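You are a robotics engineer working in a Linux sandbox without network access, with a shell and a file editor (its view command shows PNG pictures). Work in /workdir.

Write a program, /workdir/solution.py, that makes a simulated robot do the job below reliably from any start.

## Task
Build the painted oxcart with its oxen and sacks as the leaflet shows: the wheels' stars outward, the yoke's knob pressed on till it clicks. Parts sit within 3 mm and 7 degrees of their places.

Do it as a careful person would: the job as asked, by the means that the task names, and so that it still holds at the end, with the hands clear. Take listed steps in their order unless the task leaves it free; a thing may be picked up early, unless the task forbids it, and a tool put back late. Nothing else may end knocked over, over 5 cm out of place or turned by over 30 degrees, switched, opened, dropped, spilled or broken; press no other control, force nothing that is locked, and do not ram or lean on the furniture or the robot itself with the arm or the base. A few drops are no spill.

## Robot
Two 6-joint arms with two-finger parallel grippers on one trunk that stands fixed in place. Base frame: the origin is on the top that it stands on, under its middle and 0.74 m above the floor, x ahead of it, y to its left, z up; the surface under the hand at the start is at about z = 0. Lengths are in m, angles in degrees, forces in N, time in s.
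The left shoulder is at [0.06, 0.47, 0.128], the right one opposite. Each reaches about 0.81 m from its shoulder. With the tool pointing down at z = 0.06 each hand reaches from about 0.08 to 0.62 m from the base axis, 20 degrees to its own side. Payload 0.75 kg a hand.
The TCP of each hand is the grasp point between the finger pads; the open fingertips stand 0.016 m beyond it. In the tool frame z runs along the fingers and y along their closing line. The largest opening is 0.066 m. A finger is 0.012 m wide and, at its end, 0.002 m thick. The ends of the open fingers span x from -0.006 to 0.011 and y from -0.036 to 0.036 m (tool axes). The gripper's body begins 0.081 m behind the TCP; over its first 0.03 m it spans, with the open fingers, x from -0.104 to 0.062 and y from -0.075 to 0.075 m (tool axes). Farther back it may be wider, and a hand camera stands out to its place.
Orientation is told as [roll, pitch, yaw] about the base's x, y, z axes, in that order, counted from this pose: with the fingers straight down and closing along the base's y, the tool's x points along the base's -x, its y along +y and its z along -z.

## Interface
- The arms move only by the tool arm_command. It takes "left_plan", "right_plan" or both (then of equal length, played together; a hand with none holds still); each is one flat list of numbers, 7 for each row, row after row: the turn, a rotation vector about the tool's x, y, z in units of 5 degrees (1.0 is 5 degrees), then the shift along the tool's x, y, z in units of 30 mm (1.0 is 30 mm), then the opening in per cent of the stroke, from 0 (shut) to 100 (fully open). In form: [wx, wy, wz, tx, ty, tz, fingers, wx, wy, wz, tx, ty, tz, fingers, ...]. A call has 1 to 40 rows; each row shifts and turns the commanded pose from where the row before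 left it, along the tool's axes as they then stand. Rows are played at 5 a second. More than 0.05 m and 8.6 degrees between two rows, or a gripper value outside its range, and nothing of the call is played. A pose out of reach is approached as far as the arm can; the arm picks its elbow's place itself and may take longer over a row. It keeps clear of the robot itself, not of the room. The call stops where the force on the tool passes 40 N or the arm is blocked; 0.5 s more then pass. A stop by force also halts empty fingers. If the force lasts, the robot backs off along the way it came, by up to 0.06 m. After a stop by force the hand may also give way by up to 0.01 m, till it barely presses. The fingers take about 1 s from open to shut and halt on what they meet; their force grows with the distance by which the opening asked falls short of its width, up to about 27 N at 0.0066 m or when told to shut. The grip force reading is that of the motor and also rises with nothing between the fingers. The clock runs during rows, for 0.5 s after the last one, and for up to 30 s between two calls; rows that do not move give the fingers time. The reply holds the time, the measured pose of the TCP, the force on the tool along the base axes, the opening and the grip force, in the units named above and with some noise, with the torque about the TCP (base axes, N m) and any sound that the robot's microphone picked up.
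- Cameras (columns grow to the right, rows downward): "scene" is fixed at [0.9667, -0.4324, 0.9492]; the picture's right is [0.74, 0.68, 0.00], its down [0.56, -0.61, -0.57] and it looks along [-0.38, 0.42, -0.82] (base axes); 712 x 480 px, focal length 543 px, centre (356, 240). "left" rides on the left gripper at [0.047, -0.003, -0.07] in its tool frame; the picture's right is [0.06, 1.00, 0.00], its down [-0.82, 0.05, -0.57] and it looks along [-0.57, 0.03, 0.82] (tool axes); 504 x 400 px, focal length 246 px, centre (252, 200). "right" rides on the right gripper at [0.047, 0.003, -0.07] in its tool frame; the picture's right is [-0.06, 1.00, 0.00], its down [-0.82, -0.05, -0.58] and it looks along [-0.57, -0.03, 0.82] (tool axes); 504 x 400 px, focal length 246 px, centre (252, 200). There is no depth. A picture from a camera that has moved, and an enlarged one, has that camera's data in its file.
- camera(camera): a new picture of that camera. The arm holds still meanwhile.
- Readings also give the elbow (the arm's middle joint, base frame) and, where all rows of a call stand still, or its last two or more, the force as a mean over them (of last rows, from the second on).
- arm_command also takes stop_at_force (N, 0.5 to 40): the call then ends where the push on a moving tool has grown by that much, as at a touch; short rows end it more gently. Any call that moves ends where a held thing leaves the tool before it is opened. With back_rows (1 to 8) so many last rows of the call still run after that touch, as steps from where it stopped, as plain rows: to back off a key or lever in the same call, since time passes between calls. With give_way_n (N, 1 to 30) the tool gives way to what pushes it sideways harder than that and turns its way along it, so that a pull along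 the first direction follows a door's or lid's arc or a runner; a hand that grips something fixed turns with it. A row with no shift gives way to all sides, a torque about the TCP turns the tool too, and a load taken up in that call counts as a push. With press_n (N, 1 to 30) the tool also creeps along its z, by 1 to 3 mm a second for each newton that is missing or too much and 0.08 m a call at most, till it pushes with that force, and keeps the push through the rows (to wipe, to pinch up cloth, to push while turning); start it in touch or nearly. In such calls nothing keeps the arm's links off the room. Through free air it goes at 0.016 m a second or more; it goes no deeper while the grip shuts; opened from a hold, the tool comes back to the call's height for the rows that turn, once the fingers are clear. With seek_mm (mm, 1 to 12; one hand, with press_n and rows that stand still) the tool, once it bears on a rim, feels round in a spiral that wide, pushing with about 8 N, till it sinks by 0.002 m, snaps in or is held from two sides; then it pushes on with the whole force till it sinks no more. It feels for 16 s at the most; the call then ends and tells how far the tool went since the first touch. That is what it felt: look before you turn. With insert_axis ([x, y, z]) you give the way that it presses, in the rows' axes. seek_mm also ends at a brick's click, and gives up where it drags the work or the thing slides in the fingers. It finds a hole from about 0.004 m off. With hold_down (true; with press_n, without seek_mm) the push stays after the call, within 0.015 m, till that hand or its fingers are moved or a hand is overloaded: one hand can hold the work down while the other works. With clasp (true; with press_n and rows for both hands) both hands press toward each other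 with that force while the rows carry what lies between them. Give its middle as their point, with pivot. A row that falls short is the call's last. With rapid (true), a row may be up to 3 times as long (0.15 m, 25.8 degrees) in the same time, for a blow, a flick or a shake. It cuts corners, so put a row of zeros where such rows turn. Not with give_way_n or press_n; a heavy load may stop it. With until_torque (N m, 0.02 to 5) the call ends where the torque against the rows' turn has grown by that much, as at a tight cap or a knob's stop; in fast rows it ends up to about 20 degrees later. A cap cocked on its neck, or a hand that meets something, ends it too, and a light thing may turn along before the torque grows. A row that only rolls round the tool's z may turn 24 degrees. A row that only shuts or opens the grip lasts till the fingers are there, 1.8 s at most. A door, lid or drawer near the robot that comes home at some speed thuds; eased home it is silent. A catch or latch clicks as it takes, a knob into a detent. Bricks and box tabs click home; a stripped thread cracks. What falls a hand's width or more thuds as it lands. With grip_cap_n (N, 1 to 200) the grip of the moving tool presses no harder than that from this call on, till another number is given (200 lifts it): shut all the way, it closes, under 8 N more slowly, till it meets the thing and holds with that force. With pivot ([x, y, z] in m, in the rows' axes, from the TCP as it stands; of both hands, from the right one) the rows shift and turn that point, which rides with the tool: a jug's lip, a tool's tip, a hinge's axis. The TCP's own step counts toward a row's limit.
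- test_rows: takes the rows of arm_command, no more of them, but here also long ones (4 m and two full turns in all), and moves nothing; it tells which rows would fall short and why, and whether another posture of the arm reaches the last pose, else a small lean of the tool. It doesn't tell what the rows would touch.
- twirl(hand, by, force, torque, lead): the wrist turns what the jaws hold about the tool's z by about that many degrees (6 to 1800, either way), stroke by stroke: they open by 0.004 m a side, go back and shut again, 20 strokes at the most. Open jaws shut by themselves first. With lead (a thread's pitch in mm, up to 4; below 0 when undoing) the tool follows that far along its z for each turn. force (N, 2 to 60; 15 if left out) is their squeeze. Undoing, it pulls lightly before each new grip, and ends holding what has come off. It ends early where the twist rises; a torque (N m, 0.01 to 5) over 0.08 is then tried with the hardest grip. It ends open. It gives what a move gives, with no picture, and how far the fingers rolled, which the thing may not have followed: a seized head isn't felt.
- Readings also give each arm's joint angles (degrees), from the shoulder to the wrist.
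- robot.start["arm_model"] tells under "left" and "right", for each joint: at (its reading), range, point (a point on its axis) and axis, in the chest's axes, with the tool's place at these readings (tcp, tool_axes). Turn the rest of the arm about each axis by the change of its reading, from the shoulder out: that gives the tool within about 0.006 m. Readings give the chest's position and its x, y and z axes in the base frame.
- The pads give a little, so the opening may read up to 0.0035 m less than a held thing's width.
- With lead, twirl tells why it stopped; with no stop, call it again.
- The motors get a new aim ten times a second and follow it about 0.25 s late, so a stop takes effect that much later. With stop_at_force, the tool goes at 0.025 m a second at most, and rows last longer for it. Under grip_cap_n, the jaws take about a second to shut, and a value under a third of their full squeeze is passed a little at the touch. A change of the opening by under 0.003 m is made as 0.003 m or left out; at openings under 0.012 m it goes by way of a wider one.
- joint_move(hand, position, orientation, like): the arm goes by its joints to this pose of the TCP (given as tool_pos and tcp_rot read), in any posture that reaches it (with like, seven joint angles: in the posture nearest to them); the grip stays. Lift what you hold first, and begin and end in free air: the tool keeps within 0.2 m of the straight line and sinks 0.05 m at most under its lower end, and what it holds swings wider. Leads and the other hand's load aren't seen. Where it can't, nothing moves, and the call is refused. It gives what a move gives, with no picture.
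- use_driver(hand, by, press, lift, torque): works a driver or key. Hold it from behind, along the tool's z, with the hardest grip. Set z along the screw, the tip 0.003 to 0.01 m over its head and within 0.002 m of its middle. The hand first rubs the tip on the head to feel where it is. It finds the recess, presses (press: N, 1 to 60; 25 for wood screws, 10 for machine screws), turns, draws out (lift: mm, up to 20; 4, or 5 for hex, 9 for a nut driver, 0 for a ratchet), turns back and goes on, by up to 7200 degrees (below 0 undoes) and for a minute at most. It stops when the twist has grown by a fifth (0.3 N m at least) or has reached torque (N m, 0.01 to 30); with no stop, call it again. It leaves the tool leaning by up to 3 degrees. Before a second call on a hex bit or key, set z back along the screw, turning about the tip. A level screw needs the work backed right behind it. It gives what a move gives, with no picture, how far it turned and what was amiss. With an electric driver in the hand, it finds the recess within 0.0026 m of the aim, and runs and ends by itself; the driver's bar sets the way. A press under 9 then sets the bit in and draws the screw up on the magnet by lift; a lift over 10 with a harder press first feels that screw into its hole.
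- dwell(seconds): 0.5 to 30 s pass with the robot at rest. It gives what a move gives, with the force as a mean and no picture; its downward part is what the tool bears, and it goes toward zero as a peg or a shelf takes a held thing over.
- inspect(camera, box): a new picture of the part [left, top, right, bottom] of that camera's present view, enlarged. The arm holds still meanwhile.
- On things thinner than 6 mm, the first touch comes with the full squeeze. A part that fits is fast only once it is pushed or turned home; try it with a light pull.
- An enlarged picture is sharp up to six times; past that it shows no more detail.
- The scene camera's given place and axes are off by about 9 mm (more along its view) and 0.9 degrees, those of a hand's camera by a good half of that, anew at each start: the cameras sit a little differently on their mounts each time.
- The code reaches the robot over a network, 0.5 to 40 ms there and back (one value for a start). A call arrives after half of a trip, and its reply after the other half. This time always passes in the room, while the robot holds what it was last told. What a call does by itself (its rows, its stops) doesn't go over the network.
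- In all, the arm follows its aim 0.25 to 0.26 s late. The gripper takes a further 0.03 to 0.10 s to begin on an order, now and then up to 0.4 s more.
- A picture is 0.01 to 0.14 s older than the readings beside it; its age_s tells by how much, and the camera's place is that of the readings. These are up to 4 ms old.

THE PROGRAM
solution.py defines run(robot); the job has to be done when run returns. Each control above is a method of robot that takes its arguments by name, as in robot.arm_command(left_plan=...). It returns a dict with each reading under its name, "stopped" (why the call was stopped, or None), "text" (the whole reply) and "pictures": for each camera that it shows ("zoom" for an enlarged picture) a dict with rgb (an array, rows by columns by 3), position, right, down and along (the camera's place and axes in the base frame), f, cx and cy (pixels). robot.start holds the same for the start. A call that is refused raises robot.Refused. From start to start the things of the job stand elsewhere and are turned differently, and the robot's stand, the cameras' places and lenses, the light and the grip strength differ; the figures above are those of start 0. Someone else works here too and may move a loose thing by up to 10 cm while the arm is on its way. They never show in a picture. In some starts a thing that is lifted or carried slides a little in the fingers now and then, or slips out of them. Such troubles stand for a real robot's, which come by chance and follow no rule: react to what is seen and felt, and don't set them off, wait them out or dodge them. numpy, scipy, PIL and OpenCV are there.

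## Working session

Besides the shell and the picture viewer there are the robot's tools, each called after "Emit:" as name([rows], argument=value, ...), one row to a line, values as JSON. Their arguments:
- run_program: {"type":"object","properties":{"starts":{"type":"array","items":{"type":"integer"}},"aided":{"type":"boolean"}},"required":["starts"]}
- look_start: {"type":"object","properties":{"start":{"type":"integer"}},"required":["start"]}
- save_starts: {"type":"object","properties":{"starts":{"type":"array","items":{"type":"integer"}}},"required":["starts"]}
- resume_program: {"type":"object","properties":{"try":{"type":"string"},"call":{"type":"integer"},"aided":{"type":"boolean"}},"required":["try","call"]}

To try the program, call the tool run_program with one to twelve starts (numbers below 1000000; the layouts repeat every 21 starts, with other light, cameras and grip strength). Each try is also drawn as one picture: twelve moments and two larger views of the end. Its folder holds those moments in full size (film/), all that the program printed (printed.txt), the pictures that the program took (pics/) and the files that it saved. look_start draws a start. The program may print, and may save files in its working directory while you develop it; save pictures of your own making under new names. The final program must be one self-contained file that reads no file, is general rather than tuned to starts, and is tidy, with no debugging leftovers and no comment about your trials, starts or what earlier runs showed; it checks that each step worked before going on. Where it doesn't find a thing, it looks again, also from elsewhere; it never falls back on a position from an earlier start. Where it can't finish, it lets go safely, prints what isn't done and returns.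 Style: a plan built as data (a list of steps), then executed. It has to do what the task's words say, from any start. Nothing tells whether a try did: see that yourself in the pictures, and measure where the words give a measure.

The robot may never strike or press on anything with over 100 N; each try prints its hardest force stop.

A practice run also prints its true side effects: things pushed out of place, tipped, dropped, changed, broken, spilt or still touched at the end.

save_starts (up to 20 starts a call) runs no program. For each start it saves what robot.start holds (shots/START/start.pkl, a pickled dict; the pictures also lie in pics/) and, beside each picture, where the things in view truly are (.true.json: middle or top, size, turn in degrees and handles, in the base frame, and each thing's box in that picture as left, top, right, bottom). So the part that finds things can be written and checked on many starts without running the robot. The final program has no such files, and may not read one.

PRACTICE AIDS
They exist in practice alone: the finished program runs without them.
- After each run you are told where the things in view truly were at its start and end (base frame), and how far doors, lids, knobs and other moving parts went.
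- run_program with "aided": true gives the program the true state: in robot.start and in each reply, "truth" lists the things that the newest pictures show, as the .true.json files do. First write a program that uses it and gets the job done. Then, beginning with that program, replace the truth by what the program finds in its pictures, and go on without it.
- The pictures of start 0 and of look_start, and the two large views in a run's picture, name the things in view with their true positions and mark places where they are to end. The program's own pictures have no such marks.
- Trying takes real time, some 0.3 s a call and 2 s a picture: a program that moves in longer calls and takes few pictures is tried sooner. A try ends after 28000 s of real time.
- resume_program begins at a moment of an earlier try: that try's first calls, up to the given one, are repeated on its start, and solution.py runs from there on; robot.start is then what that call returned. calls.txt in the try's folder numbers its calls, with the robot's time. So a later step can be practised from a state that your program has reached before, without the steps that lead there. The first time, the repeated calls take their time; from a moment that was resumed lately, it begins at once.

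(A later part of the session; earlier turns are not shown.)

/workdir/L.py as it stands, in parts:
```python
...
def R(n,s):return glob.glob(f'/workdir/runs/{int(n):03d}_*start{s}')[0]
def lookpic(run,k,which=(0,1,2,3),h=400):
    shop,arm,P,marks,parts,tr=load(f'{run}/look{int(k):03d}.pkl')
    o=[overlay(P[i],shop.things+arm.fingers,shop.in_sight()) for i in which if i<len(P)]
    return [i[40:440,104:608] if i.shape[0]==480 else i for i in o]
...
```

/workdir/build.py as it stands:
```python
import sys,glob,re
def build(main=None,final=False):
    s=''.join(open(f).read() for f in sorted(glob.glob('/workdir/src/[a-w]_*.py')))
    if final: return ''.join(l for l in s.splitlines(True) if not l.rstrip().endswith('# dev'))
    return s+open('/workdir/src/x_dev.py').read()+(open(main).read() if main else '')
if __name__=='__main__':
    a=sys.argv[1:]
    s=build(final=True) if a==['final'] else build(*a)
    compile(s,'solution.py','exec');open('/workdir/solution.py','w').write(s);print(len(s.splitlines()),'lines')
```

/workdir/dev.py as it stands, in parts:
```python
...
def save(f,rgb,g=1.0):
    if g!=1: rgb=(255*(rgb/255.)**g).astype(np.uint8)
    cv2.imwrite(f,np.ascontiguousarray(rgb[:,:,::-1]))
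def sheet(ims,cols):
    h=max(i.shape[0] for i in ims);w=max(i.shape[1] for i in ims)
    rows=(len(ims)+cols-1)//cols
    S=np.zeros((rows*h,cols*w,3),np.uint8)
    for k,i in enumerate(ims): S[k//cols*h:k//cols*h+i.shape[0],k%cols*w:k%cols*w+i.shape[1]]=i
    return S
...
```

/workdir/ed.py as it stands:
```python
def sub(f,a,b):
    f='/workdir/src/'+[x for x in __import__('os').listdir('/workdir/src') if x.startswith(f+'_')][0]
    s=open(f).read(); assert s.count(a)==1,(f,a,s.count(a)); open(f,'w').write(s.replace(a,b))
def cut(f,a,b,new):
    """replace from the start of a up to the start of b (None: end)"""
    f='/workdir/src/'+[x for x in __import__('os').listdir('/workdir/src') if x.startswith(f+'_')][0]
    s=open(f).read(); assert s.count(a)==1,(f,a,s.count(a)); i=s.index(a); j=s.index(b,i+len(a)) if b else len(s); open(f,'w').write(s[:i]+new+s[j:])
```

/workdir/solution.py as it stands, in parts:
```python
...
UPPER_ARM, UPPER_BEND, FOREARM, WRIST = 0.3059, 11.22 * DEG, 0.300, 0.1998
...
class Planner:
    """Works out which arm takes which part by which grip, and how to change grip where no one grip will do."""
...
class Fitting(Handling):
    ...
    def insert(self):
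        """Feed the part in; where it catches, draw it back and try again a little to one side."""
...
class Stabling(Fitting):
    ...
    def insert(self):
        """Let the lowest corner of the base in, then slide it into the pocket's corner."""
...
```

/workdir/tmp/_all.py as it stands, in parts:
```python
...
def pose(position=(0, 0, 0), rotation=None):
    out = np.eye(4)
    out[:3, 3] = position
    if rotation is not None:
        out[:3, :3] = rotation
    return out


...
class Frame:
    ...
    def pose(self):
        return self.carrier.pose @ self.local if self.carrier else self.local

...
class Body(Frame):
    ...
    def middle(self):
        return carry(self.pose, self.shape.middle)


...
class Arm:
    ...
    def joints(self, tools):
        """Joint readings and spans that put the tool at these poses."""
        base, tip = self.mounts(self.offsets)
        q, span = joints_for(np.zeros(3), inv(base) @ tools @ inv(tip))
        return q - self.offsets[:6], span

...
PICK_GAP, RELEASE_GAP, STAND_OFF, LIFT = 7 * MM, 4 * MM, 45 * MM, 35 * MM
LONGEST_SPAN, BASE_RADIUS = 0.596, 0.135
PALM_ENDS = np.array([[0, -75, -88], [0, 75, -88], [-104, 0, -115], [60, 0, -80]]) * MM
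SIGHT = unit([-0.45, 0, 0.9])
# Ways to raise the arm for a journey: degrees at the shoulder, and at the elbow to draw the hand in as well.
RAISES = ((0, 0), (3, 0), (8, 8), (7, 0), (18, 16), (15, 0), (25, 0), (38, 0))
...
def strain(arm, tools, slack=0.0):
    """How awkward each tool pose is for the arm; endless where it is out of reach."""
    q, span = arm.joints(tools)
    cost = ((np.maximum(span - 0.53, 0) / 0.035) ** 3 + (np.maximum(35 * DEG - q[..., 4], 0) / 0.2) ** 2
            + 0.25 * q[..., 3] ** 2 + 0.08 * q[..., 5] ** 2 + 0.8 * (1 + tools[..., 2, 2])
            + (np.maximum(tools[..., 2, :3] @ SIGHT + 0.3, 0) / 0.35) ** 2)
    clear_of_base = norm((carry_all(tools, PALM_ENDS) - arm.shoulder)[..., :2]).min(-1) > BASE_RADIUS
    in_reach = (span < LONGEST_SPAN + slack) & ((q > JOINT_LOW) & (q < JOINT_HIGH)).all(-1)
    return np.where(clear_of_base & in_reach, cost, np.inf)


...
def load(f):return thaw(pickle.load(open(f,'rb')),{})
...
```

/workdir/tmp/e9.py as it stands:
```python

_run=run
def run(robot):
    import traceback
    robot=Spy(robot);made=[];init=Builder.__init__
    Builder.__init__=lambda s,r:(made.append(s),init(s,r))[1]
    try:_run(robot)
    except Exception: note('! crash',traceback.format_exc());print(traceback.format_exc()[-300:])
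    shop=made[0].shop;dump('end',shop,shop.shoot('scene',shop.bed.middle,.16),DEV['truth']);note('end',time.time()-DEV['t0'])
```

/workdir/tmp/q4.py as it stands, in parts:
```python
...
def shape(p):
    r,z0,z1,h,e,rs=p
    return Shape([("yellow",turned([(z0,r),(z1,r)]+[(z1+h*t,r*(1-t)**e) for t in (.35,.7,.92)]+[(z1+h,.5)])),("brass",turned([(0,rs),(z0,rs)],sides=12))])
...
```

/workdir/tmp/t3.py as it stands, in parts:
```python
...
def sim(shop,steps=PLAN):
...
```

```bash
cd /workdir && cat tmp/all.sh tmp/t3.py; nproc; ls tmp/lay*.pkl | wc -l
```

```text
cd /workdir; (./py $1 0 1 2 3 4 5 6 7 8 9 > tmp/o1.txt 2>&1 & ./py $1 10 11 12 13 14 15 16 17 19 > tmp/o2.txt 2>&1; wait; cat tmp/o1.txt tmp/o2.txt)
from L import *
class B(Builder):
    def __init__(s,shop):
        s.shop=shop;s.planner=Planner(shop);s.arms=s.planner.arms;s.o=''
        shop.leaflet=[b for b in shop.things if b.kind=='leaflet'][0]
        shop.homes={b:b.pose for b in (*shop.floors,shop.leaflet)};s.placed={}
    def slide(s,body,trouble):
        p=s.planner.next_push(body,trouble)
        if p:body.pose=slid(body,p.point,p.by);s.o+=f' {body.kind.split()[-1][0]}({p.by[0]/MM:.0f},{p.by[1]/MM:.0f})'
        return bool(p)
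def sim(shop,steps=PLAN):
    b=B(shop);P=b.planner
    for a in P.arms:a.way_out=None
    for s in steps:
        for k in range(14):
            parts=P.parts_for(PLAN[[t.name for t in PLAN].index(s.name):])
            if not any(a.held for a in P.arms) and parts[0].kind==s.kind:
                if s is PLAN[0] and b.make_room():continue
                c=P.easiest_put(s,parts[0]).cost;at=shop.bed.pose
                if c>12 and (m:=P.clear_lane()).arm and m.step:m.part.pose=shop.bed.pose@m.step.place;b.o+=' clear';continue
                if b.bring_bed_nearer(lambda:P.easiest_put(s,parts[0]).cost):b.o+=f'{s.kind[:3]}{c:.0f}@{at[0,3]*100:.0f},{at[1,3]*100:.0f},{yaw_of(at)/DEG:.0f}';continue
            m=P.next_move(s,parts)
            if m.arm is None:
                b.o+=f' [{s.name}:X]';shop.things.append(Body(s.kind,s.place,shop.bed))
                for a in P.arms:
                    if a.held:a.held=None;b.o+='held'
                shop.things.remove(parts[0])
                break
            if m.receiver and m.arm.held:b.o+=f' H{m.cost:.0f}';m.arm.held=None;m=m.receiver
            if not m.arm.held:m.arm.held=m.part;m.part.carrier=m.arm.tool;m.part.local=inv(m.grip);m.arm.width=m.width-MM;c0=m.pick.cost;continue
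            m.arm.held=m.part.carrier=None;m.part.pose=shop.bed.pose@m.step.place
            if m.step is not s or m.cost+c0>6:b.o+=f" {m.part.kind[:3]}{m.arm.hand[0].upper()}{c0:.0f}+{m.put.cost:.0f}"+('' if m.step is s else '>')
            if m.step is s:m.part.ride_on(shop.bed);b.placed[s.name]=m.part;break
        else:b.o+=' LOOP'
    if steps is PLAN:
        while b.put_leaflet_back():pass
        b.o+=f' lf{norm(shop.leaflet_shift()).max()/MM:.0f}'
    return b.o
if __name__=='__main__':
  for f in sys.argv[1:]:
    t=time.time();print(f,sim(load(f'tmp/lay{f}.pkl')[0]),round(time.time()-t),flush=True)
2
20
```

```bash
cd /workdir && python3 build.py tmp/e9.py && cat > tmp/t30.py <<'E'
import sys; sys.path.insert(0,'tmp')
from t3 import *
orig=Planner.next_move
LOG=[]
def nm(self,s,parts):
    m=orig(self,s,parts)
    for mm in (m,m.receiver):
        if mm is None or mm.arm is None: continue
        for nme in ('pick','put'):
            st=getattr(mm,nme)
            if st is None or st.tool is None: continue
            w=st.tool[:3,3]-WRIST*st.tool[:3,2]
            if abs(w[1])>0.54: LOG.append(f'{mm.part.kind[:5]}:{nme}({w[0]:.2f},{w[1]:.2f},{w[2]:.2f})')
    return m
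Planner.next_move=nm
for f in sys.argv[1:]:
    LOG.clear();t=time.time();o=sim(load(f'tmp/lay{f}.pkl')[0]);print(f,o,round(time.time()-t),'\n    ',*dict.fromkeys(LOG),flush=True)
E
time timeout 560 sh tmp/all.sh tmp/t30.py; cp tmp/final_057.py solution.py
```

```text
2648 lines
real	9m20.020s
user	0m0.001s
sys	0m0.006s
```

```bash
cd /workdir; pgrep -af t30; cat tmp/o1.txt tmp/o2.txt | cut -c1-420; head -12 L.py
```

```text
0  H8 sacR0+1> l(-33,-2) b(-75,1) b(4,-33) whiR6+0> lf32 28 
     yoke:pick(0.50,-0.58,0.14)
1  l(-8,-90) l(-25,-1) b(-90,3) b(-25,-3) whiR0+0> knoL1+0> l(-2,90) lf25 41 
    
2  l(-33,-1) b(-75,3) yokR6+4 lf32 29 
     yoke:pick(0.40,-0.55,0.13)
Traceback (most recent call last):
  File "/workdir/tmp/t30.py", line 17, in <module>
    LOG.clear();t=time.time();o=sim(load(f'tmp/lay{f}.pkl')[0]);print(f,o,round(time.time()-t),'\n    ',*dict.fromkeys(LOG),flush=True)
                                ~~~^^^^^^^^^^^^^^^^^^^^^^^^^^^^
  File "/workdir/tmp/t3.py", line 17, in sim
    if not any(a.held for a in P.arms) and parts[0].kind==s.kind:
                                           ~~~~~^^^
IndexError: list index out of range
10  l(-11,-89) l(-25,-0) b(-90,-5) b(-12,1) whiR2+0> blaL2+0> l(-9,89) lf30 29 
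    
11  l(-13,-89) l(-11,-89) t(-0,-40) b(-75,-2) b(-11,-59) b(-12,1) clear b(-1,-40)whi28@47,5,-1 whiR5+0> blaL3+4 yokR0+0> yokR0+0> yokR0+0> yokR0+0> yokR0+0> yokR0+0> yokR0+0> LOOP knoL4+3 l(-11,89) l(-7,90) lf19 267 
     knob:pick(0.55,0.69,0.15)
12  l(-8,-75) l(-25,-0) b(-90,-2) b(-10,-74) whiR1+0> knoL2+0> l(-10,74) lf32 44 
    
13  l(-20,-88) l(-16,-73) b(-57,19) b(-19,-57) b(-33,5) b(3,40)sta4@42,1,176 b(-2,-25)sid8@42,5,176 b(6,90)gat17@42,2,176 b(-4,-60)gat5@43,11,176 b(4,-33)sac6@44,8,-172 b(3,-60)whi8@44,5,-177 b(-15,58)bla8@46,2,-165 l(7,90) l(7,75) lf12 79 
    
14  l(-8,-49) l(-25,1) b(-73,-16) b(-10,49) b(-2,25)bla8@40,0,-176 blaL0+0> knoL0+0> l(13,48) lf22 69 
     stake:pick(0.52,-0.54,0.17)
15  l(-33,-1) b(-75,8) whiR4+2 yokR4+4 knoL2+0> lf32 32 
     linch:pick(0.39,0.58,0.16)
import os;os.environ['OMP_NUM_THREADS']=os.environ['OPENBLAS_NUM_THREADS']='1'
import sys;sys.path.insert(0,'/workdir')
from dev import save,sheet,glob,json,loadpic
from build import build
open('/workdir/tmp/_all.py','w').write(build());exec(compile(build(),'/workdir/tmp/_all.py','exec'))
def R(n,s):return glob.glob(f'/workdir/runs/{int(n):03d}_*start{s}')[0]
def lookpic(run,k,which=(0,1,2,3),h=400):
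    shop,arm,P,marks,parts,tr=load(f'{run}/look{int(k):03d}.pkl')
    o=[overlay(P[i],shop.things+arm.fingers,shop.in_sight()) for i in which if i<len(P)]
    return [i[40:440,104:608] if i.shape[0]==480 else i for i in o]
def wire(p,bodies,g=.55):
    im=(255*(p.rgb/255.)**g).astype(np.uint8)
```

```bash
cd /workdir && grep -n "TABLE" src/*.py | head; cat > tmp/ed21.py <<'E'
from ed import *
sub('g','LONGEST_SPAN, BASE_RADIUS = 0.596, 0.135\n','LONGEST_SPAN, BASE_RADIUS = 0.596, 0.135\n# Farther to the side than this the table ends, and other furniture may stand there.\nWRIST_BOUND = 0.57\n')
sub('g','''    q, span = arm.joints(tools)
    cost = ((np.maximum(span - 0.53, 0)''','''    q, span = arm.joints(tools)
    aside = abs(tools[..., 1, 3] - WRIST * tools[..., 1, 2])
    cost = ((np.maximum(span - 0.53, 0)''')
sub('g','''            + (np.maximum(tools[..., 2, :3] @ SIGHT + 0.3, 0) / 0.35) ** 2)
''','''            + (np.maximum(tools[..., 2, :3] @ SIGHT + 0.3, 0) / 0.35) ** 2
            + (np.maximum(aside - WRIST_BOUND, 0) / 0.03) ** 2)
''')
E
PYTHONPATH=. python3 tmp/ed21.py; diff -r tmp/src_057 src | grep -v "^Only" ; cat tmp/e14.py; python3 build.py tmp/e14.py
```

```text
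src/e_find.py:5:TABLE = np.array([[0.24, -0.62], [0.78, 0.66]])
src/e_find.py:125:    inside = ((spots[..., :2] > TABLE[0]) & (spots[..., :2] < TABLE[1])).all(-1)
src/h_shop.py:5:ON_TABLE = spread(0.01, 0.01, 10, 30, 30, 0.01)
src/h_shop.py:127:        fit([(whole, body)], {body: ON_TABLE}, self.in_sight(), (20, 12, 8, 5))
src/h_shop.py:134:        centre = self.find_fixture(self.bed, whole, np.r_[TABLE.mean(0), 0.05]).pose[:3, 3]
src/h_shop.py:135:        fit([(whole, self.bed)], {self.bed: ON_TABLE, **camera}, self.in_sight(), (15, 10, 6, 4))
src/h_shop.py:138:        loose = {**dict.fromkeys(self.things, ON_TABLE), **camera}
src/h_shop.py:144:        loose = {**dict.fromkeys(self.floors, ON_TABLE), **camera}
src/h_shop.py:202:        last_seen = [part.middle[:2] for part in self.lost if part.middle[0] > TABLE[0, 0]]
src/h_shop.py:277:            result = fit([(picture, floor)], {floor: ON_TABLE}, self.in_sight(), reaches)
diff -r tmp/src_057/g_plan.py src/g_plan.py
6a7,8
> # Farther to the side than this the table ends, and other furniture may stand there.
> WRIST_BOUND = 0.57
59a62
>     aside = abs(tools[..., 1, 3] - WRIST * tools[..., 1, 2])
62c65,66
<             + (np.maximum(tools[..., 2, :3] @ SIGHT + 0.3, 0) / 0.35) ** 2)
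---
>             + (np.maximum(tools[..., 2, :3] @ SIGHT + 0.3, 0) / 0.35) ** 2
>             + (np.maximum(aside - WRIST_BOUND, 0) / 0.03) ** 2)
diff -r tmp/src_057/h_shop.py src/h_shop.py
81a82,85
>     def within_reach(self, point):
>         """Whether a hand could get a close look at the point if nothing stood in the way."""
>         return any(len(viewpoints(arm, point, 0.18, [])) for arm in self.arms.values())
> 
156c160,161
<             quality, place = self.spot(part, camera, likely_spots(whole, part, self.in_sight(part), 5))
---
>             spots = filter(self.within_reach, likely_spots(whole, part, self.in_sight(part), 15))
>             quality, place = self.spot(part, camera, itertools.islice(spots, 5))
168a174,175
>             if not self.within_reach(part.middle):
>                 self.lose(part)
diff -r tmp/src_057/k_run.py src/k_run.py
204c204,208
<         return self.carry_out(planner.next_move(step, parts), step)
---
>         move = planner.next_move(step, parts)
>         if move.arm is None and not carrying:
>             # A part that can't be got at may be a false find, so it is sought anew.
>             shop.lose(parts[0])
>         return self.carry_out(move, step)
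PLAN[:]=PLAN[:1];Builder.TRIES=9

_run=run
def run(robot):
    import traceback
    robot=Spy(robot);made=[];init=Builder.__init__
    Builder.__init__=lambda s,r:(made.append(s),init(s,r))[1]
    try:_run(robot)
    except Exception: note('! crash',traceback.format_exc());print(traceback.format_exc()[-300:])
    shop=made[0].shop;dump('end',shop,shop.shoot('scene',shop.bed.middle,.16),DEV['truth']);note('end',time.time()-DEV['t0'])
2653 lines
```

Emit:
run_program(starts=[189,2048,2049,2058], aided=true)

```text
start 189: the program ran to its end; ended at 367 s after 367 calls; force stops 0; side effects: none; picture: runs/060_start189/film.png
truly, at the start (base frame, m): oxcart bed middle [0.479, 0.026, 0.056], turned 89.0 degrees; oxcart wheel middle [0.415, -0.359, 0.061], turned -89.0 degrees; linchpin middle [0.392, -0.241, 0.025], turned 144.0 degrees; grooved stake middle [0.52, -0.295, 0.045], turned 90.0 degrees; grooved stake middle [0.52, -0.235, 0.045], turned 90.0 degrees; cart side middle [0.415, -0.285, 0.034], turned -180.0 degrees; cart gate middle [0.375, -0.185, 0.04], turned 90.0 degrees; toy coffee sack middle [0.535, -0.181, 0.044], turned 7.0 degrees; white ox middle [0.651, -0.147, 0.05], turned 1.0 degrees; oxcart wheel middle [0.427, 0.467, 0.061], turned -91.0 degrees; linchpin middle [0.413, 0.316, 0.025], turned 91.0 degrees; grooved stake middle [0.528, 0.398, 0.045], turned 87.0 degrees; grooved stake middle [0.525, 0.338, 0.045], turned 87.0 degrees; cart side middle [0.423, 0.394, 0.034], turned 177.0 degrees; cart gate middle [0.377, 0.296, 0.04], turned 87.0 degrees; toy coffee sack middle [0.417, 0.157, 0.023], turned -178.0 degrees
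truly, at the end (base frame, m): oxcart bed middle [0.41, 0.034, 0.056], turned 99.0 degrees; oxcart wheel middle [0.415, -0.359, 0.061], turned -89.0 degrees; linchpin middle [0.392, -0.241, 0.025], turned 144.0 degrees; grooved stake middle [0.52, -0.295, 0.045], turned 90.0 degrees; grooved stake middle [0.52, -0.235, 0.045], turned 90.0 degrees; cart side middle [0.415, -0.285, 0.034], turned -180.0 degrees; cart gate middle [0.375, -0.185, 0.04], turned 90.0 degrees; toy coffee sack middle [0.535, -0.181, 0.044], turned 7.0 degrees; white ox middle [0.651, -0.147, 0.05], turned 1.0 degrees; oxcart wheel middle [0.326, 0.086, 0.069], turned -171.0 degrees; linchpin middle [0.413, 0.316, 0.025], turned 91.0 degrees; grooved stake middle [0.528, 0.398, 0.045], turned 87.0 degrees; grooved stake middle [0.525, 0.338, 0.045], turned 87.0 degrees; cart side middle [0.423, 0.394, 0.034], turned 177.0 degrees; cart gate middle [0.377, 0.296, 0.04], turned 87.0 degrees; toy coffee sack middle [0.318, 0.413, 0.034], turned -150.0 degrees
The oxcart is built.

start 2048: the program ran to its end; ended at 605 s after 647 calls; force stops 0; side effects: none; picture: runs/060_start2048/film.png
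truly, at the start (base frame, m): oxcart bed middle [0.553, 0.109, 0.056], turned 92.0 degrees; oxcart wheel middle [0.465, -0.309, 0.061], turned -90.0 degrees; linchpin middle [0.386, -0.221, 0.015], turned 179.0 degrees; grooved stake middle [0.57, -0.245, 0.045], turned 90.0 degrees; grooved stake middle [0.57, -0.185, 0.045], turned 90.0 degrees; cart side middle [0.465, -0.235, 0.034], turned -180.0 degrees; cart gate middle [0.425, -0.135, 0.04], turned 90.0 degrees; toy coffee sack middle [0.566, -0.07, 0.044], turned 127.0 degrees; white ox middle [0.689, -0.103, 0.05], turned 178.0 degrees; oxcart wheel middle [0.473, 0.488, 0.061], turned -86.0 degrees; linchpin middle [0.468, 0.317, 0.025], turned -99.0 degrees; grooved stake middle [0.581, 0.43, 0.045], turned 93.0 degrees; grooved stake middle [0.584, 0.37, 0.045], turned 93.0 degrees; cart side middle [0.477, 0.415, 0.034], turned -177.0 degrees; cart gate middle [0.442, 0.313, 0.04], turned 93.0 degrees; toy coffee sack middle [0.494, 0.25, 0.044], turned -89.0 degrees
truly, at the end (base frame, m): oxcart bed middle [0.473, 0.05, 0.056], turned 87.0 degrees; oxcart wheel middle [0.459, -0.343, 0.061], turned -93.0 degrees; linchpin middle [0.386, -0.221, 0.015], turned 179.0 degrees; grooved stake middle [0.567, -0.285, 0.045], turned 87.0 degrees; grooved stake middle [0.571, -0.226, 0.045], turned 87.0 degrees; cart side middle [0.463, -0.27, 0.034], turned 177.0 degrees; cart gate middle [0.429, -0.167, 0.04], turned 87.0 degrees; toy coffee sack middle [0.573, -0.11, 0.044], turned 124.0 degrees; white ox middle [0.693, -0.15, 0.05], turned 175.0 degrees; oxcart wheel middle [0.574, -0.462, 0.009], turned -41.0 degrees; linchpin middle [0.468, 0.317, 0.025], turned -99.0 degrees; grooved stake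 middle [0.581, 0.43, 0.045], turned 93.0 degrees; grooved stake middle [0.584, 0.37, 0.045], turned 93.0 degrees; cart side middle [0.477, 0.415, 0.034], turned -177.0 degrees; cart gate middle [0.442, 0.313, 0.04], turned 93.0 degrees; toy coffee sack middle [0.494, 0.25, 0.044], turned -89.0 degrees
Not done: left wheel.

start 2049: the program ran to its end; ended at 418 s after 440 calls; force stops 0; side effects: none; picture: runs/060_start2049/film.png
truly, at the start (base frame, m): oxcart bed middle [0.498, 0.082, 0.056], turned 91.0 degrees; oxcart wheel middle [0.391, -0.352, 0.061], turned -95.0 degrees; linchpin middle [0.496, -0.356, 0.027], turned 86.0 degrees; grooved stake middle [0.501, -0.297, 0.045], turned 86.0 degrees; grooved stake middle [0.505, -0.237, 0.045], turned 86.0 degrees; cart side middle [0.397, -0.279, 0.034], turned 176.0 degrees; cart gate middle [0.364, -0.176, 0.04], turned 86.0 degrees; toy coffee sack middle [0.445, -0.202, 0.044], turned 72.0 degrees; white ox middle [0.583, -0.137, 0.05], turned -9.0 degrees; oxcart wheel middle [0.387, 0.455, 0.061], turned -76.0 degrees; linchpin middle [0.585, 0.498, 0.025], turned -118.0 degrees; grooved stake middle [0.504, 0.419, 0.045], turned 104.0 degrees; grooved stake middle [0.518, 0.36, 0.045], turned 104.0 degrees; cart side middle [0.405, 0.384, 0.034], turned -166.0 degrees; cart gate middle [0.39, 0.277, 0.04], turned 104.0 degrees; toy coffee sack middle [0.532, 0.191, 0.025], turned -56.0 degrees
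truly, at the end (base frame, m): oxcart bed middle [0.401, 0.002, 0.056], turned 91.0 degrees; oxcart wheel middle [0.391, -0.352, 0.061], turned -95.0 degrees; linchpin middle [0.496, -0.356, 0.027], turned 86.0 degrees; grooved stake middle [0.501, -0.297, 0.045], turned 86.0 degrees; grooved stake middle [0.505, -0.237, 0.045], turned 86.0 degrees; cart side middle [0.397, -0.279, 0.034], turned 176.0 degrees; cart gate middle [0.364, -0.176, 0.04], turned 86.0 degrees; toy coffee sack middle [0.445, -0.202, 0.044], turned 72.0 degrees; white ox middle [0.583, -0.137, 0.05], turned -9.0 degrees; oxcart wheel middle [0.325, 0.064, 0.069], turned 1.0 degrees; linchpin middle [0.585, 0.498, 0.025], turned -118.0 degrees; grooved stake middle [0.504, 0.419, 0.045], turned 104.0 degrees; grooved stake middle [0.518, 0.36, 0.045], turned 104.0 degrees; cart side middle [0.405, 0.384, 0.034], turned -166.0 degrees; cart gate middle [0.39, 0.277, 0.04], turned 104.0 degrees; toy coffee sack middle [0.511, 0.159, 0.024], turned -23.0 degrees
The oxcart is built.

start 2058: the program ran to its end; ended at 376 s after 396 calls; force stops 0; side effects: none; picture: runs/060_start2058/film.png
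truly, at the start (base frame, m): oxcart bed middle [0.479, 0.026, 0.056], turned 89.0 degrees; oxcart wheel middle [0.415, -0.358, 0.061], turned -89.0 degrees; linchpin middle [0.392, -0.241, 0.025], turned 144.0 degrees; grooved stake middle [0.52, -0.295, 0.045], turned 90.0 degrees; grooved stake middle [0.52, -0.235, 0.045], turned 90.0 degrees; cart side middle [0.415, -0.285, 0.034], turned -180.0 degrees; cart gate middle [0.375, -0.185, 0.04], turned 90.0 degrees; toy coffee sack middle [0.535, -0.181, 0.044], turned 7.0 degrees; white ox middle [0.651, -0.147, 0.05], turned 1.0 degrees; oxcart wheel middle [0.427, 0.467, 0.061], turned -91.0 degrees; linchpin middle [0.413, 0.316, 0.025], turned 91.0 degrees; grooved stake middle [0.528, 0.398, 0.045], turned 87.0 degrees; grooved stake middle [0.525, 0.338, 0.045], turned 87.0 degrees; cart side middle [0.423, 0.394, 0.034], turned 177.0 degrees; cart gate middle [0.377, 0.296, 0.04], turned 87.0 degrees; toy coffee sack middle [0.417, 0.157, 0.023], turned -178.0 degrees
truly, at the end (base frame, m): oxcart bed middle [0.41, 0.011, 0.056], turned 90.0 degrees; oxcart wheel middle [0.415, -0.358, 0.061], turned -89.0 degrees; linchpin middle [0.392, -0.241, 0.025], turned 144.0 degrees; grooved stake middle [0.52, -0.295, 0.045], turned 90.0 degrees; grooved stake middle [0.52, -0.235, 0.045], turned 90.0 degrees; cart side middle [0.415, -0.285, 0.034], turned -180.0 degrees; cart gate middle [0.375, -0.185, 0.04], turned 90.0 degrees; toy coffee sack middle [0.535, -0.181, 0.044], turned 7.0 degrees; white ox middle [0.651, -0.147, 0.05], turned 1.0 degrees; oxcart wheel middle [0.335, 0.075, 0.069], turned 180.0 degrees; linchpin middle [0.413, 0.316, 0.025], turned 91.0 degrees; grooved stake middle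 [0.528, 0.398, 0.045], turned 87.0 degrees; grooved stake middle [0.525, 0.338, 0.045], turned 87.0 degrees; cart side middle [0.423, 0.394, 0.034], turned 177.0 degrees; cart gate middle [0.38, 0.296, 0.04], turned 87.0 degrees; toy coffee sack middle [0.301, 0.231, 0.034], turned -173.0 degrees
The oxcart is built.
```

```bash
cd /workdir; sed -n 150,290p src/k_run.py
```

```text
        return True

    def set_in(self, move):
        fitting = (Stabling if move.part.kind in OXEN else Fitting)(self.shop, move)
        fitting.set_in()
        if move.part.kind in PANELS and len(self.planner.tried) < 9 and fitting.wedges_stakes():
            fitting.take_out()
        elif not self.sits(move.step, move.part):
            self.measure(move.part, IN_HAND)

    def measure(self, part, doubt):
        """Have a good look at a part on the bed."""
        top, near = carry(part.pose, EZ * part.shape.points[:, 2].max()), self.planner.nearer_arm(part)
        for distance, arm in itertools.product((0.15, 0.22), (near, self.shop.other(near))):
            if self.shop.view(arm, top, distance):
                return Handling(self.shop, Move(0, arm, part)).watch(doubt)

    def press_home(self, knob, step):
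        planner = self.planner
        if self.bring_bed_nearer(lambda: min(planner.next_press(knob).cost, 30)):
            return True
        move = planner.next_press(knob)
        if move.arm is None:
            raise Trouble("the knob is out of reach")
        note("STEP PRESS knob", move.arm.hand, move.cost, move.arm.joints(move.pick.tool)[1] * 1000, "z", move.pick.tool[:3, 2])  # dev
        planner.tried.append(move.pick.tool)
        try:
            Pressing(self.shop, move).press()
        finally:
            if move.arm.clicked:
                knob.pose = self.shop.bed.pose @ step.place
        return True

    def advance(self, step):
        """Do the next thing that the step needs; returns whether there was one."""
        shop, planner, carrying = self.shop, self.planner, any(arm.held for arm in self.arms)
        if not carrying and self.open_steps()[:1] == [step]:
            shop.review()
            self.tick_off(step)
        if self.open_steps()[:1] != [step]:
            return False
        parts = planner.parts_for(self.open_steps())
        if not parts:
            raise Trouble(f"no {step.kind} is to be seen")
        dump(f"at{DEV['calls']}", shop, self)  # dev
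        if not carrying and parts[0].kind == step.kind:
            if step.kind == "knob" and perched(shop, step, parts[0]):
                return self.press_home(parts[0], step)
            if not self.placed and self.make_room():
                return True
            if planner.easiest_put(step, parts[0]).cost > 12 and (clearing := planner.clear_lane()).arm:
                return self.carry_out(clearing, step)
            if self.bring_bed_nearer(lambda: planner.easiest_put(step, parts[0]).cost):
                return True
        move = planner.next_move(step, parts)
        if move.arm is None and not carrying:
            # A part that can't be got at may be a false find, so it is sought anew.
            shop.lose(parts[0])
        return self.carry_out(move, step)

    def empty_hands(self):
        return any(self.carry_out(self.planner.set_aside(arm.held)) for arm in self.arms if arm.held)

    def stand_back(self):
        self.shop.park(*self.arms)
        self.shop.review()

    def check_sacks(self):
        """Measure the sacks anew; one that has crept from its place counts as not done."""
        self.shop.review()
        for step in PLAN:
            sack = self.placed[step.name]
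            if step.kind == "sack" and sack.carrier is self.shop.bed:
                self.measure(sack, spread(1, 1, 1, 5, 5, 0.5))
                note("! sack", sack.local[:3, 3] / MM)  # dev
                if not self.sits(step, sack, 0.25 * MM):
                    sack.ride_on(None)

    def keep_at(self, name, action, *arguments):
        """Repeat an action till it has nothing more to do, recovering from troubles; returns whether it got there."""
        for _ in range(self.TRIES):
            try:
                if self.troubled and self.shop.homes:
                    self.recover()
                self.troubled = False
                if not action(*arguments):
                    return True
            except (Trouble, self.shop.robot.Refused) as trouble:
                note("TROUBLE", trouble)  # dev
                if DEV["tr"]: self.troubled = True; DEV["troubles"] = DEV.get("troubles", 0) + 1; assert DEV["troubles"] < 18; continue  # dev
                print(f"{name}: {trouble}")
                self.troubled = True
        return False

    def build(self):
        """Work through the plan; a step whose part has left its place is taken up again."""
        for _ in range(2 * len(PLAN)):
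            if not self.open_steps():
                self.keep_at("last check", self.check_sacks)
                self.keep_at("last check", self.stand_back)
            steps = self.open_steps()
            if not steps or not self.keep_at(steps[0].name, self.advance, steps[0]):
                return


def run(robot):
    builder = Builder(robot)
    if builder.keep_at("looking round", builder.shop.prepare):
        builder.build()
        builder.keep_at("letting go", builder.empty_hands)
        builder.keep_at("leaflet", builder.put_leaflet_back)
        builder.keep_at("standing back", builder.stand_back)
        if norm(builder.shop.leaflet_shift()).max() > 0.05:
            print("Not done: the leaflet isn't back in its place.")
    undone = [step.name for step in builder.open_steps()]
    print(f"Not done: {', '.join(undone)}." if undone else "The oxcart is built.")
```

```bash
cd /workdir && cp tmp/final_057.py solution.py; ./G 060 2048 0 700 'STEP|TROUBLE|!|PUSH|push|STOP' | cut -c1-220 | head -60
```

```text
[103 128] ! lost sack
[149 174] ! lost sack
[228 232] ! lost sack
[265 257] ! push leaflet left [-65. 212. 80.5] [-11.8 -89.22 0. ] 37.74 [-0.24 -0.42 -0.87] [ 0.44 0.76 -0.48]
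[273 269] push 10.0 [-0.92 -9.08 -1.11] 89.6 [ 0.04 0.13 -0.45]
[275 270] push 20.0 [ -2.18 -18.95 -0.4 ] 79.81 [ -0.04 -1.34 -10.25]
[277 271] push 30.0 [ -3.48 -28.66 -0.14] 70.23 [ -0.1 -2.96 -19.8 ]
[279 272] push 40.0 [ -4.6 -38.84 0.05] 60.02 [ -0.14 -4.45 -29.98]
[281 274] push 50.0 [ -5.2 -49.24 -0.28] 49.42 [ -0.26 -6.03 -40.65]
[283 275] push 60.0 [ -6.71 -58.64 -0.41] 40.2 [ -0.32 -7.56 -49.83]
[285 276] push 70.0 [ -8.7 -68.33 -0.07] 30.41 [ -0.34 -9.42 -59.49]
[287 277] push 80.0 [-10.26 -78.52 0.4 ] 19.93 [ -0.37 -11.09 -69.88]
[289 279] push 90.0 [-12.55 -88.26 0.52] 9.72 [ -0.41 -13.09 -79.99]
[291 280] push 95.86 [-10.86 -94.75 1.02] 3.8 [ -0.63 -13.4 -86.26]
[293 281] push 98.76 [-10.41 -97.64 0.47] 0.93 [ -0.73 -13.63 -89.29]
[299 284] ! push leaflet left [-65. 212. 80.5] [-13. -89.06 0.01] 30.51 [-0.24 -0.42 -0.87] [ 0.44 0.76 -0.48]
[307 292] push 10.0 [-1.56 -9.56 -1.14] 89.11 [ -0.76 -13.58 -90.49]
[309 293] push 20.0 [ -1.72 -19.39 -0.15] 79.71 [ -0.91 -14.97 -100.02]
[311 294] push 30.0 [ -2.85 -29.05 0.8 ] 69.8 [ -1.04 -16.53 -110. ]
[313 296] push 40.0 [ -3.59 -39.1 1.3 ] 59.49 [ -1.18 -18.03 -120.44]
[315 297] push 50.0 [ -7.42 -49.04 -0.17] 49.48 [ -1.19 -19.96 -130.29]
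[317 298] push 60.0 [ -8.26 -57.81 -0.56] 40.55 [ -1.31 -21.13 -139.32]
[319 299] push 70.0 [ -9.24 -67.98 -0.7 ] 30.55 [ -1.45 -22.85 -149.39]
[321 301] push 80.0 [-11.53 -77.72 -1.24] 20.36 [ -1.53 -24.7 -159.54]
[323 302] push 90.0 [-12.41 -87.93 -0.68] 10.39 [ -1.72 -26.03 -169.71]
[325 303] push 96.2 [-13.4 -93.83 -0.54] 4.41 [ -1.84 -26.73 -175.85]
[327 304] push 99.4 [-14.22 -97.16 0.49] 1.09 [ -1.88 -27.2 -179.19]
[333 308] ! push right tray right [105. 63.4 19. ] [ 0.07 -40. 0.01] 4.19 [ 0.62 -0.22 -0.75] [-0.71 0.26 -0.66]
[342 326] push 10.0 [ 0.53 -7.05 -0.23] 39.93 [ 0.01 -0.03 -0.04]
[344 327] push 20.0 [ -0.97 -13.4 1.61] 33.88 [-0.52 -0.23 -5.11]
[346 329] push 30.0 [ -0.79 -23.9 0.49] 23.73 [ -1.28 -0.61 -13.86]
[348 330] push 40.0 [ -0.97 -32.69 0.56] 14.5 [ -2.09 -0.89 -21.59]
[350 332] push 48.25 [ -0.57 -41.78 0.46] 5.35 [ -2.83 -1.21 -29.35]
[352 333] push 51.93 [ -0.69 -44.42 1.15] 3.28 [ -2.92 -1.41 -31.24]
[354 334] push 54.56 [ -1.83 -47.84 1.27] -0.23 [ -3.09 -1.77 -34.43]
[360 338] ! push bed right [-69. -72. 57.] [-74.97 -2.15 -0. ] 36.4 [ 0.14 0.79 -0.6 ] [0.1 0.59 0.8 ]
[368 350] push 10.0 [-3.64 -2.89 2.9 ] 73.1 [-0.48 -1.31 -0.93]
[370 352] push 20.0 [-10.98 -4.87 4.66] 66.65 [-2.02 -5.79 -3.32]
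[372 353] push 30.0 [-19.5 -6.25 5.12] 59.4 [ -3.79 -10.88 -5.21]
[374 355] push 40.0 [-29.47 -6.88 5.87] 50.71 [ -5.94 -17.05 -6.54]
[376 357] push 50.0 [-38.17 -8.16 5.21] 43.25 [ -7.8 -22.4 -8.55]
[378 358] push 60.0 [-47.23 -8.2 4.57] 35.33 [ -9.73 -28.25 -9.63]
[380 360] push 70.0 [-58.25 -7.86 3.76] 26.04 [-12.05 -35.19 -10.44]
[382 362] push 80.0 [-78.67 -2.58 -2.29] 24.01 [-12.71 -36.6 -9.62]
[384 364] push 90.0 [-89.9 -1.7 -2.07] 24.07 [-12.68 -36.57 -9.59]
[386 365] push 100.0 [-100.29 -2.21 -2.24] 24.1 [-12.69 -36.53 -9.6 ]
[388 366] push 110.0 [-110.21 -3.04 -2.91] 24.07 [-12.68 -36.57 -9.58]
[394 369] ! push bed left [-15. 88. 10.] [-11.48 -58.89 -0.02] 26.58 [ 0.04 -0.08 -1. ] [-0.5 0.86 -0.09]
[403 390] push 10.0 [-0.11 -6.2 -0. ] 59.88 [-12.69 -36.55 -9.65]
[405 392] push 20.0 [ 0.11 -8.41 0.89] 58.16 [-12.87 -36.68 -11.42]
[407 393] push 30.0 [ 0.65 -15.03 2.73] 52.43 [-13.26 -37.01 -17.3 ]
[409 395] push 40.0 [ 0.75 -23.55 4.66] 44.8 [-13.84 -37.78 -25.06]
[411 397] push 50.0 [ -0.23 -32.82 5.11] 36.38 [-14.11 -38.91 -33.48]
[413 399] push 60.0 [ -0.55 -42.05 5.21] 28.03 [-14.41 -40.23 -41.79]
[415 402] push 70.0 [ -2.11 -50.66 5.25] 17.79 [-14.5 -42.17 -51.87]
[417 404] push 79.9 [ -3.89 -62.6 5.1 ] 6.62 [-14.73 -44.34 -62.88]
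[419 406] push 84.21 [ -3.31 -67.42 4.91] 2.22 [-14.99 -44.95 -67.3 ]
[421 408] push 86.31 [ -3.09 -67.42 4.58] 0.74 [-14.96 -45.09 -68.77]
[427 411] ! push bed left [-69. 72. 57.] [-38.93 9.19 -0. ] 22.12 [-0.05 -0.29 -0.96] [ 0.17 0.94 -0.29]
[435 421] push 10.0 [-7. 2.54 -1.14] 36.5 [-14.15 -47.3 -67.15]
```

View /workdir/runs/060_start2048/film.png

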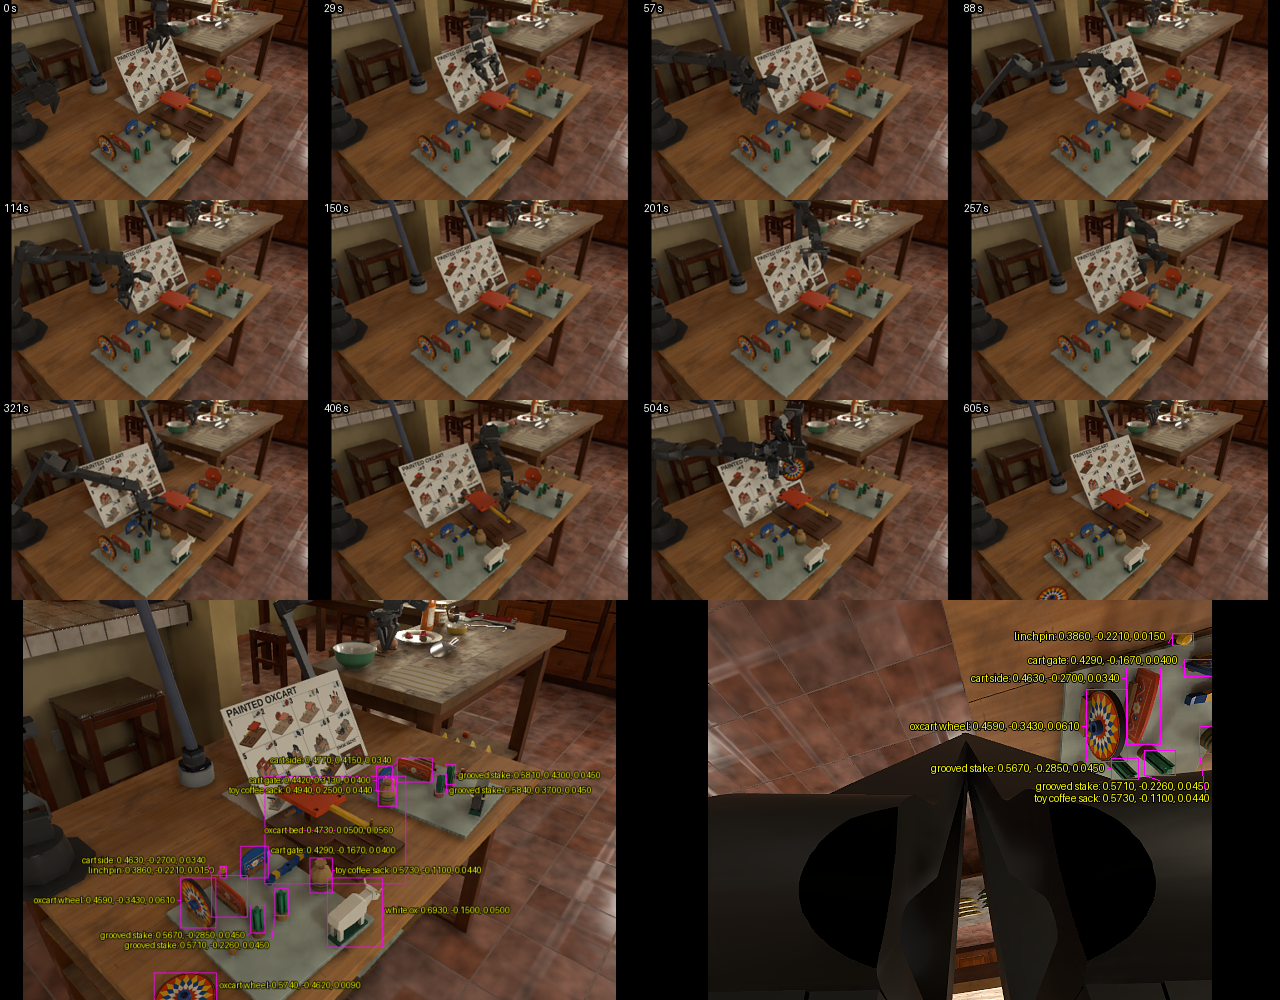

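```bash
cd /workdir && ./G 060 2048 425 700 'STEP|TROUBLE|!|STOP' | cut -c1-220 | head -40; grep -n "TRIES" src/k_run.py | head -3;  ./G 060 2048 0 260 'STEP|TROUBLE|!|STOP|sack|search|found' | cut -c1-200 | head -30
```

```text
[427 411] ! push bed left [-69. 72. 57.] [-38.93 9.19 -0. ] 22.12 [-0.05 -0.29 -0.96] [ 0.17 0.94 -0.29]
[451 431] ! push bed left [-15. 88. 10.] [ -0.82 -11.97 -0. ] 17.85 [-0.02 -0.09 -1. ] [ 0.17 0.98 -0.09]
[475 450] ! push bed left [-6. 30. 78.] [-11.94 1.17 -0. ] 16.61 [-0.11 -0.65 -0.75] [ 0.13 0.74 -0.66]
[495 466] STEP GET left wheel L 0.25 z [ 0. 0. -1.] x [-1. 0.04 -0. ]
[527 486] STEP PUT None HAND L 12.13 z [ 0.75 -0.38 -0.54] x [0.63 0.67 0.39]
[550 518] STEP PUT None STOP wheel R 5.73 z [ 0.43 0.26 -0.87] x [-0.75 -0.43 -0.5 ]
[578 545] ! push leaflet right [ -65. -212. 80.5] [ 3.77 89.92 -0.03] 97.35 [-0.24 0.42 -0.87] [-0.44 0.76 0.48]
[608 573] ! push leaflet right [-105. -212. 148.5] [ 1.28 89.99 -0.04] 39.66 [-0.24 0.42 -0.87] [-0.44 0.76 0.48]
11:    TRIES, SEARCHES = 30, 8
230:        for _ in range(self.TRIES):
[73 96] spot sack scene 0.66
[74 96] spot sack scene 0.71
[97 116] confirmed sack [28.45 0.43 30.45 0.43]
[103 128] confirmed sack [ 6. 0.15 -8.6 0.18]
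[103 128] ! lost sack
[132 142] spot sack left 0.27
[143 159] spot sack right 0.56
[149 174] confirmed sack [1.1 0.11 2.45 0.14]
[149 174] ! lost sack
[163 178] spot sack left 0.21
[178 190] spot sack right 0.01
[193 201] spot sack left 0.22
[208 214] spot sack right 0.05
[223 226] spot sack left 0.38
[228 232] confirmed sack [6.25 0.17 0.9 0.17]
[228 232] ! lost sack
[243 241] spot sack right 0.04
[256 251] spot sack left 0.69
```

```bash
cd /workdir && ./G 060 2048 70 262 | cut -c1-170 | grep -v "^$" | sed -n 1,200p | grep -i -B1 -A1 "sack" | head -70; cat v.py | head -20
```

```text
[72 96] spot yoke scene 0.92
[73 96] spot sack scene 0.66
[74 96] spot sack scene 0.71
[75 96] spot linchpin scene 0.92
--
[95 116] look14 right dtool [-0.12 0.12 -0.08 -1.85 -0.67 0.09] share 0.79 0.63
[97 116] confirmed sack [28.45 0.43 30.45 0.43]
[101 128] look15 left dtool [0.1 0. 0.16 0.07 1.64 0.02] share 0.61 0.88
[103 128] confirmed sack [ 6. 0.15 -8.6 0.18]
[103 128] ! lost sack
[106 131] look16 left dtool [ 0.06 0.17 -0.12 0.4 -0.93 0.11] share 0.69 0.92
--
[121 142] look19 left dtool [ 0. -0.02 0.09 1.1 0.32 -0.29] share 0.66 0.86
[132 142] spot sack left 0.27
[136 159] look20 right dtool [ 0.03 -0.1 -0.24 0.49 0.32 -0.5 ] share 0.78 0.84
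[143 159] spot sack right 0.56
[147 174] look21 left dtool [ 0.07 -0.04 0.05 -1.04 0.69 1.17] share 0.62 0.95
[149 174] confirmed sack [1.1 0.11 2.45 0.14]
[149 174] ! lost sack
[152 178] look22 left dtool [-0.31 0.05 -0.06 2.07 -0.37 -0.88] share 0.86 0.92
[163 178] spot sack left 0.21
[167 190] look23 right dtool [ 0.09 0.04 -0.14 -0.64 0.94 0.1 ] share 0.86 0.65
[178 190] spot sack right 0.01
[182 201] look24 left dtool [-0.11 -0.03 0.34 0.08 3.04 -0.11] share 0.56 0.86
[193 201] spot sack left 0.22
[197 214] look25 right dtool [-0.02 -0.08 -0.31 0.35 -1.35 0.41] share 0.73 0.65
[208 214] spot sack right 0.05
[212 226] look26 left dtool [ 0.05 -0.08 0.02 -1.44 0.58 1.35] share 0.79 0.9
[223 226] spot sack left 0.38
[226 232] look27 left dtool [ 0.18 -0.14 -0.12 1.35 -0.91 -0.7 ] share 0.62 0.96
[228 232] confirmed sack [6.25 0.17 0.9 0.17]
[228 232] ! lost sack
[232 241] look28 right dtool [ 0.26 0.02 -0.03 -1.63 -1.08 0.73] share 0.78 0.65
[243 241] spot sack right 0.04
[247 251] look29 left dtool [-0.17 -0.1 0.02 0.44 0.03 0. ] share 0.76 0.91
[256 251] spot sack left 0.69
[259 257] look30 left dtool [0.11 0.15 0.25 0.4 1.46 0.23] share 0.62 0.96
[261 257] confirmed sack [6.05 0.22 3.7 0.21]
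from L import *
# v.py run start which looks...
a=sys.argv;w=[int(c) for c in a[3]];ims=[i for k in a[4:] for i in lookpic(R(a[1],a[2]),k,w)]
save('/workdir/tmp/m1.png',sheet(ims,3 if len(ims)%3==0 or len(ims)>4 else 2))
```

```bash
cd /workdir && sed -n 154,235p src/h_shop.py; cat > tmp/w3.py <<'E'
from L import *
r=R(60,2048);ims=[]
for k in (15,30):
    shop,arm,P,marks,parts,tr=load(f'{r}/look{k:03d}.pkl')
    print(k,len(P),[(b.kind,b.middle.round(4),b.pose[:3,2].round(2)) for b in parts])
    ims+=[P[-1].rgb[:400,:504] if P[-1].rgb.shape[0]==400 else P[-1].rgb[40:440,104:608]]+lookpic(r,k,(len(P)-2,len(P)-1))
save('/workdir/tmp/m1.png',sheet(ims,3))
E
./py tmp/w3.py
```

```text
        self.lost.remove(part)
        self.things.append(part)

    def seek_lost(self, camera):
        whole, found = self.shoot(camera), []
        for part in list(self.lost):
            spots = filter(self.within_reach, likely_spots(whole, part, self.in_sight(part), 15))
            quality, place = self.spot(part, camera, itertools.islice(spots, 5))
            if quality > (0.22 if camera == "scene" else 0.33):
                self.regain(part, place)
                found.append(part)
        for part in sorted(found, key=lambda part: part.middle[1]):
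            self.confirm(part)

    def confirm(self, part, *guesses):
        """Check a find from a second side; it may turn out to lie otherwise, or not to be there."""
        for arm in sorted(self.arms.values(), key=lambda arm: norm(arm.shoulder - part.middle)):
            if not arm.held and self.view(arm, part.middle, 0.17 + part.shape.radius):
                break
        else:
            if not self.within_reach(part.middle):
                self.lose(part)
            return
        self.look(arm)
        pictures = [self.shoot(camera, part.middle, 1.6 * part.shape.radius) for camera in (arm.hand, "scene")]
        afresh = identify(pictures, part, part.middle, self.in_sight(part), self.floors, self.may_be_propped(part))[1]
        tries = []
        for place in (part.pose, *guesses, afresh):
            if place is not None:
                part.pose = place
                result = fit(self.sights(pictures, [part]), {part: FREE}, self.in_sight(), (6, 4, 2.5, 1.5))
                tries.append((result.merit(part), result.share([part], arm.eye), part.pose))
        note("confirmed", part.kind, np.array([t[:2] for t in tries]).ravel())  # dev
        part.pose = max(tries, key=lambda t: t[0])[2]
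        if max(t[1] for t in tries) < (0.5 if part.kind in ("linchpin", "knob") else 0.22):
            self.lose(part)

    def search(self):
        """Look for the lost parts in the seats they were at, from above, and with the hands' cameras all round."""
        self.follow_fixtures()
        for part, step in itertools.product(list(self.lost), PLAN):
            last, seat = part.pose, self.bed.pose @ step.place
            if part in self.lost and part.kind == step.kind and gap_between(last, seat)[0] < step.depth + 0.012:
                self.regain(part, seat)
                self.confirm(part, last)
        if self.lost:
            self.park(*self.arms.values())
            self.seek_lost("scene")
        last_seen = [part.middle[:2] for part in self.lost if part.middle[0] > TABLE[0, 0]]
        stops = [(arm, spot) for spot in last_seen for arm in self.arms.values()]
        stops += [(arm, (x, y * SIDE[hand])) for x, y in SEARCH_SPOTS for hand, arm in self.arms.items()]
        for arm, spot in stops:
            if self.lost and not arm.held and self.view(arm, np.r_[spot, 0.02], 0.3, self.vain_searches % 4 / 6):
                self.look(arm)
                self.seek_lost(arm.hand)
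        self.vain_searches, self.false_finds = self.vain_searches + 1 if self.lost else 0, []

    def lose(self, part):
        note("! lost", part.kind)  # dev
        for arm in self.arms.values():
            arm.held = None if arm.held is part else arm.held
        part.ride_on(None)
        self.things.remove(part)
        self.lost.append(part)
        self.false_finds.append((part.kind, part.middle))

    def missing(self, part, picture):
        """Whether a picture that should show the part doesn't."""
        trial = Body(part.kind, part.pose)
        agreeing, expected = fit([(picture, trial)], {trial: FREE}, self.in_sight(part), (4, 2)).count([trial])
        return agreeing < (0.3 * expected - 3 if part.carrier is None else 0.2 * expected - 6)

    def follow_fixtures(self):
        """Find the bed, the trays and the leaflet anew; returns a picture of each."""
        fixtures = (*self.floors, self.leaflet)
        pictures = [self.overview(body) for body in fixtures]
        for body, picture in zip(fixtures, pictures):
            if not self.track(body, picture):
                self.park(*self.arms.values())
                if not self.track(body, self.overview(body)):
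                    self.track(self.find_fixture(body, self.shoot("scene"), body.middle), self.overview(body))
        return pictures
15 2 []
30 2 []
```

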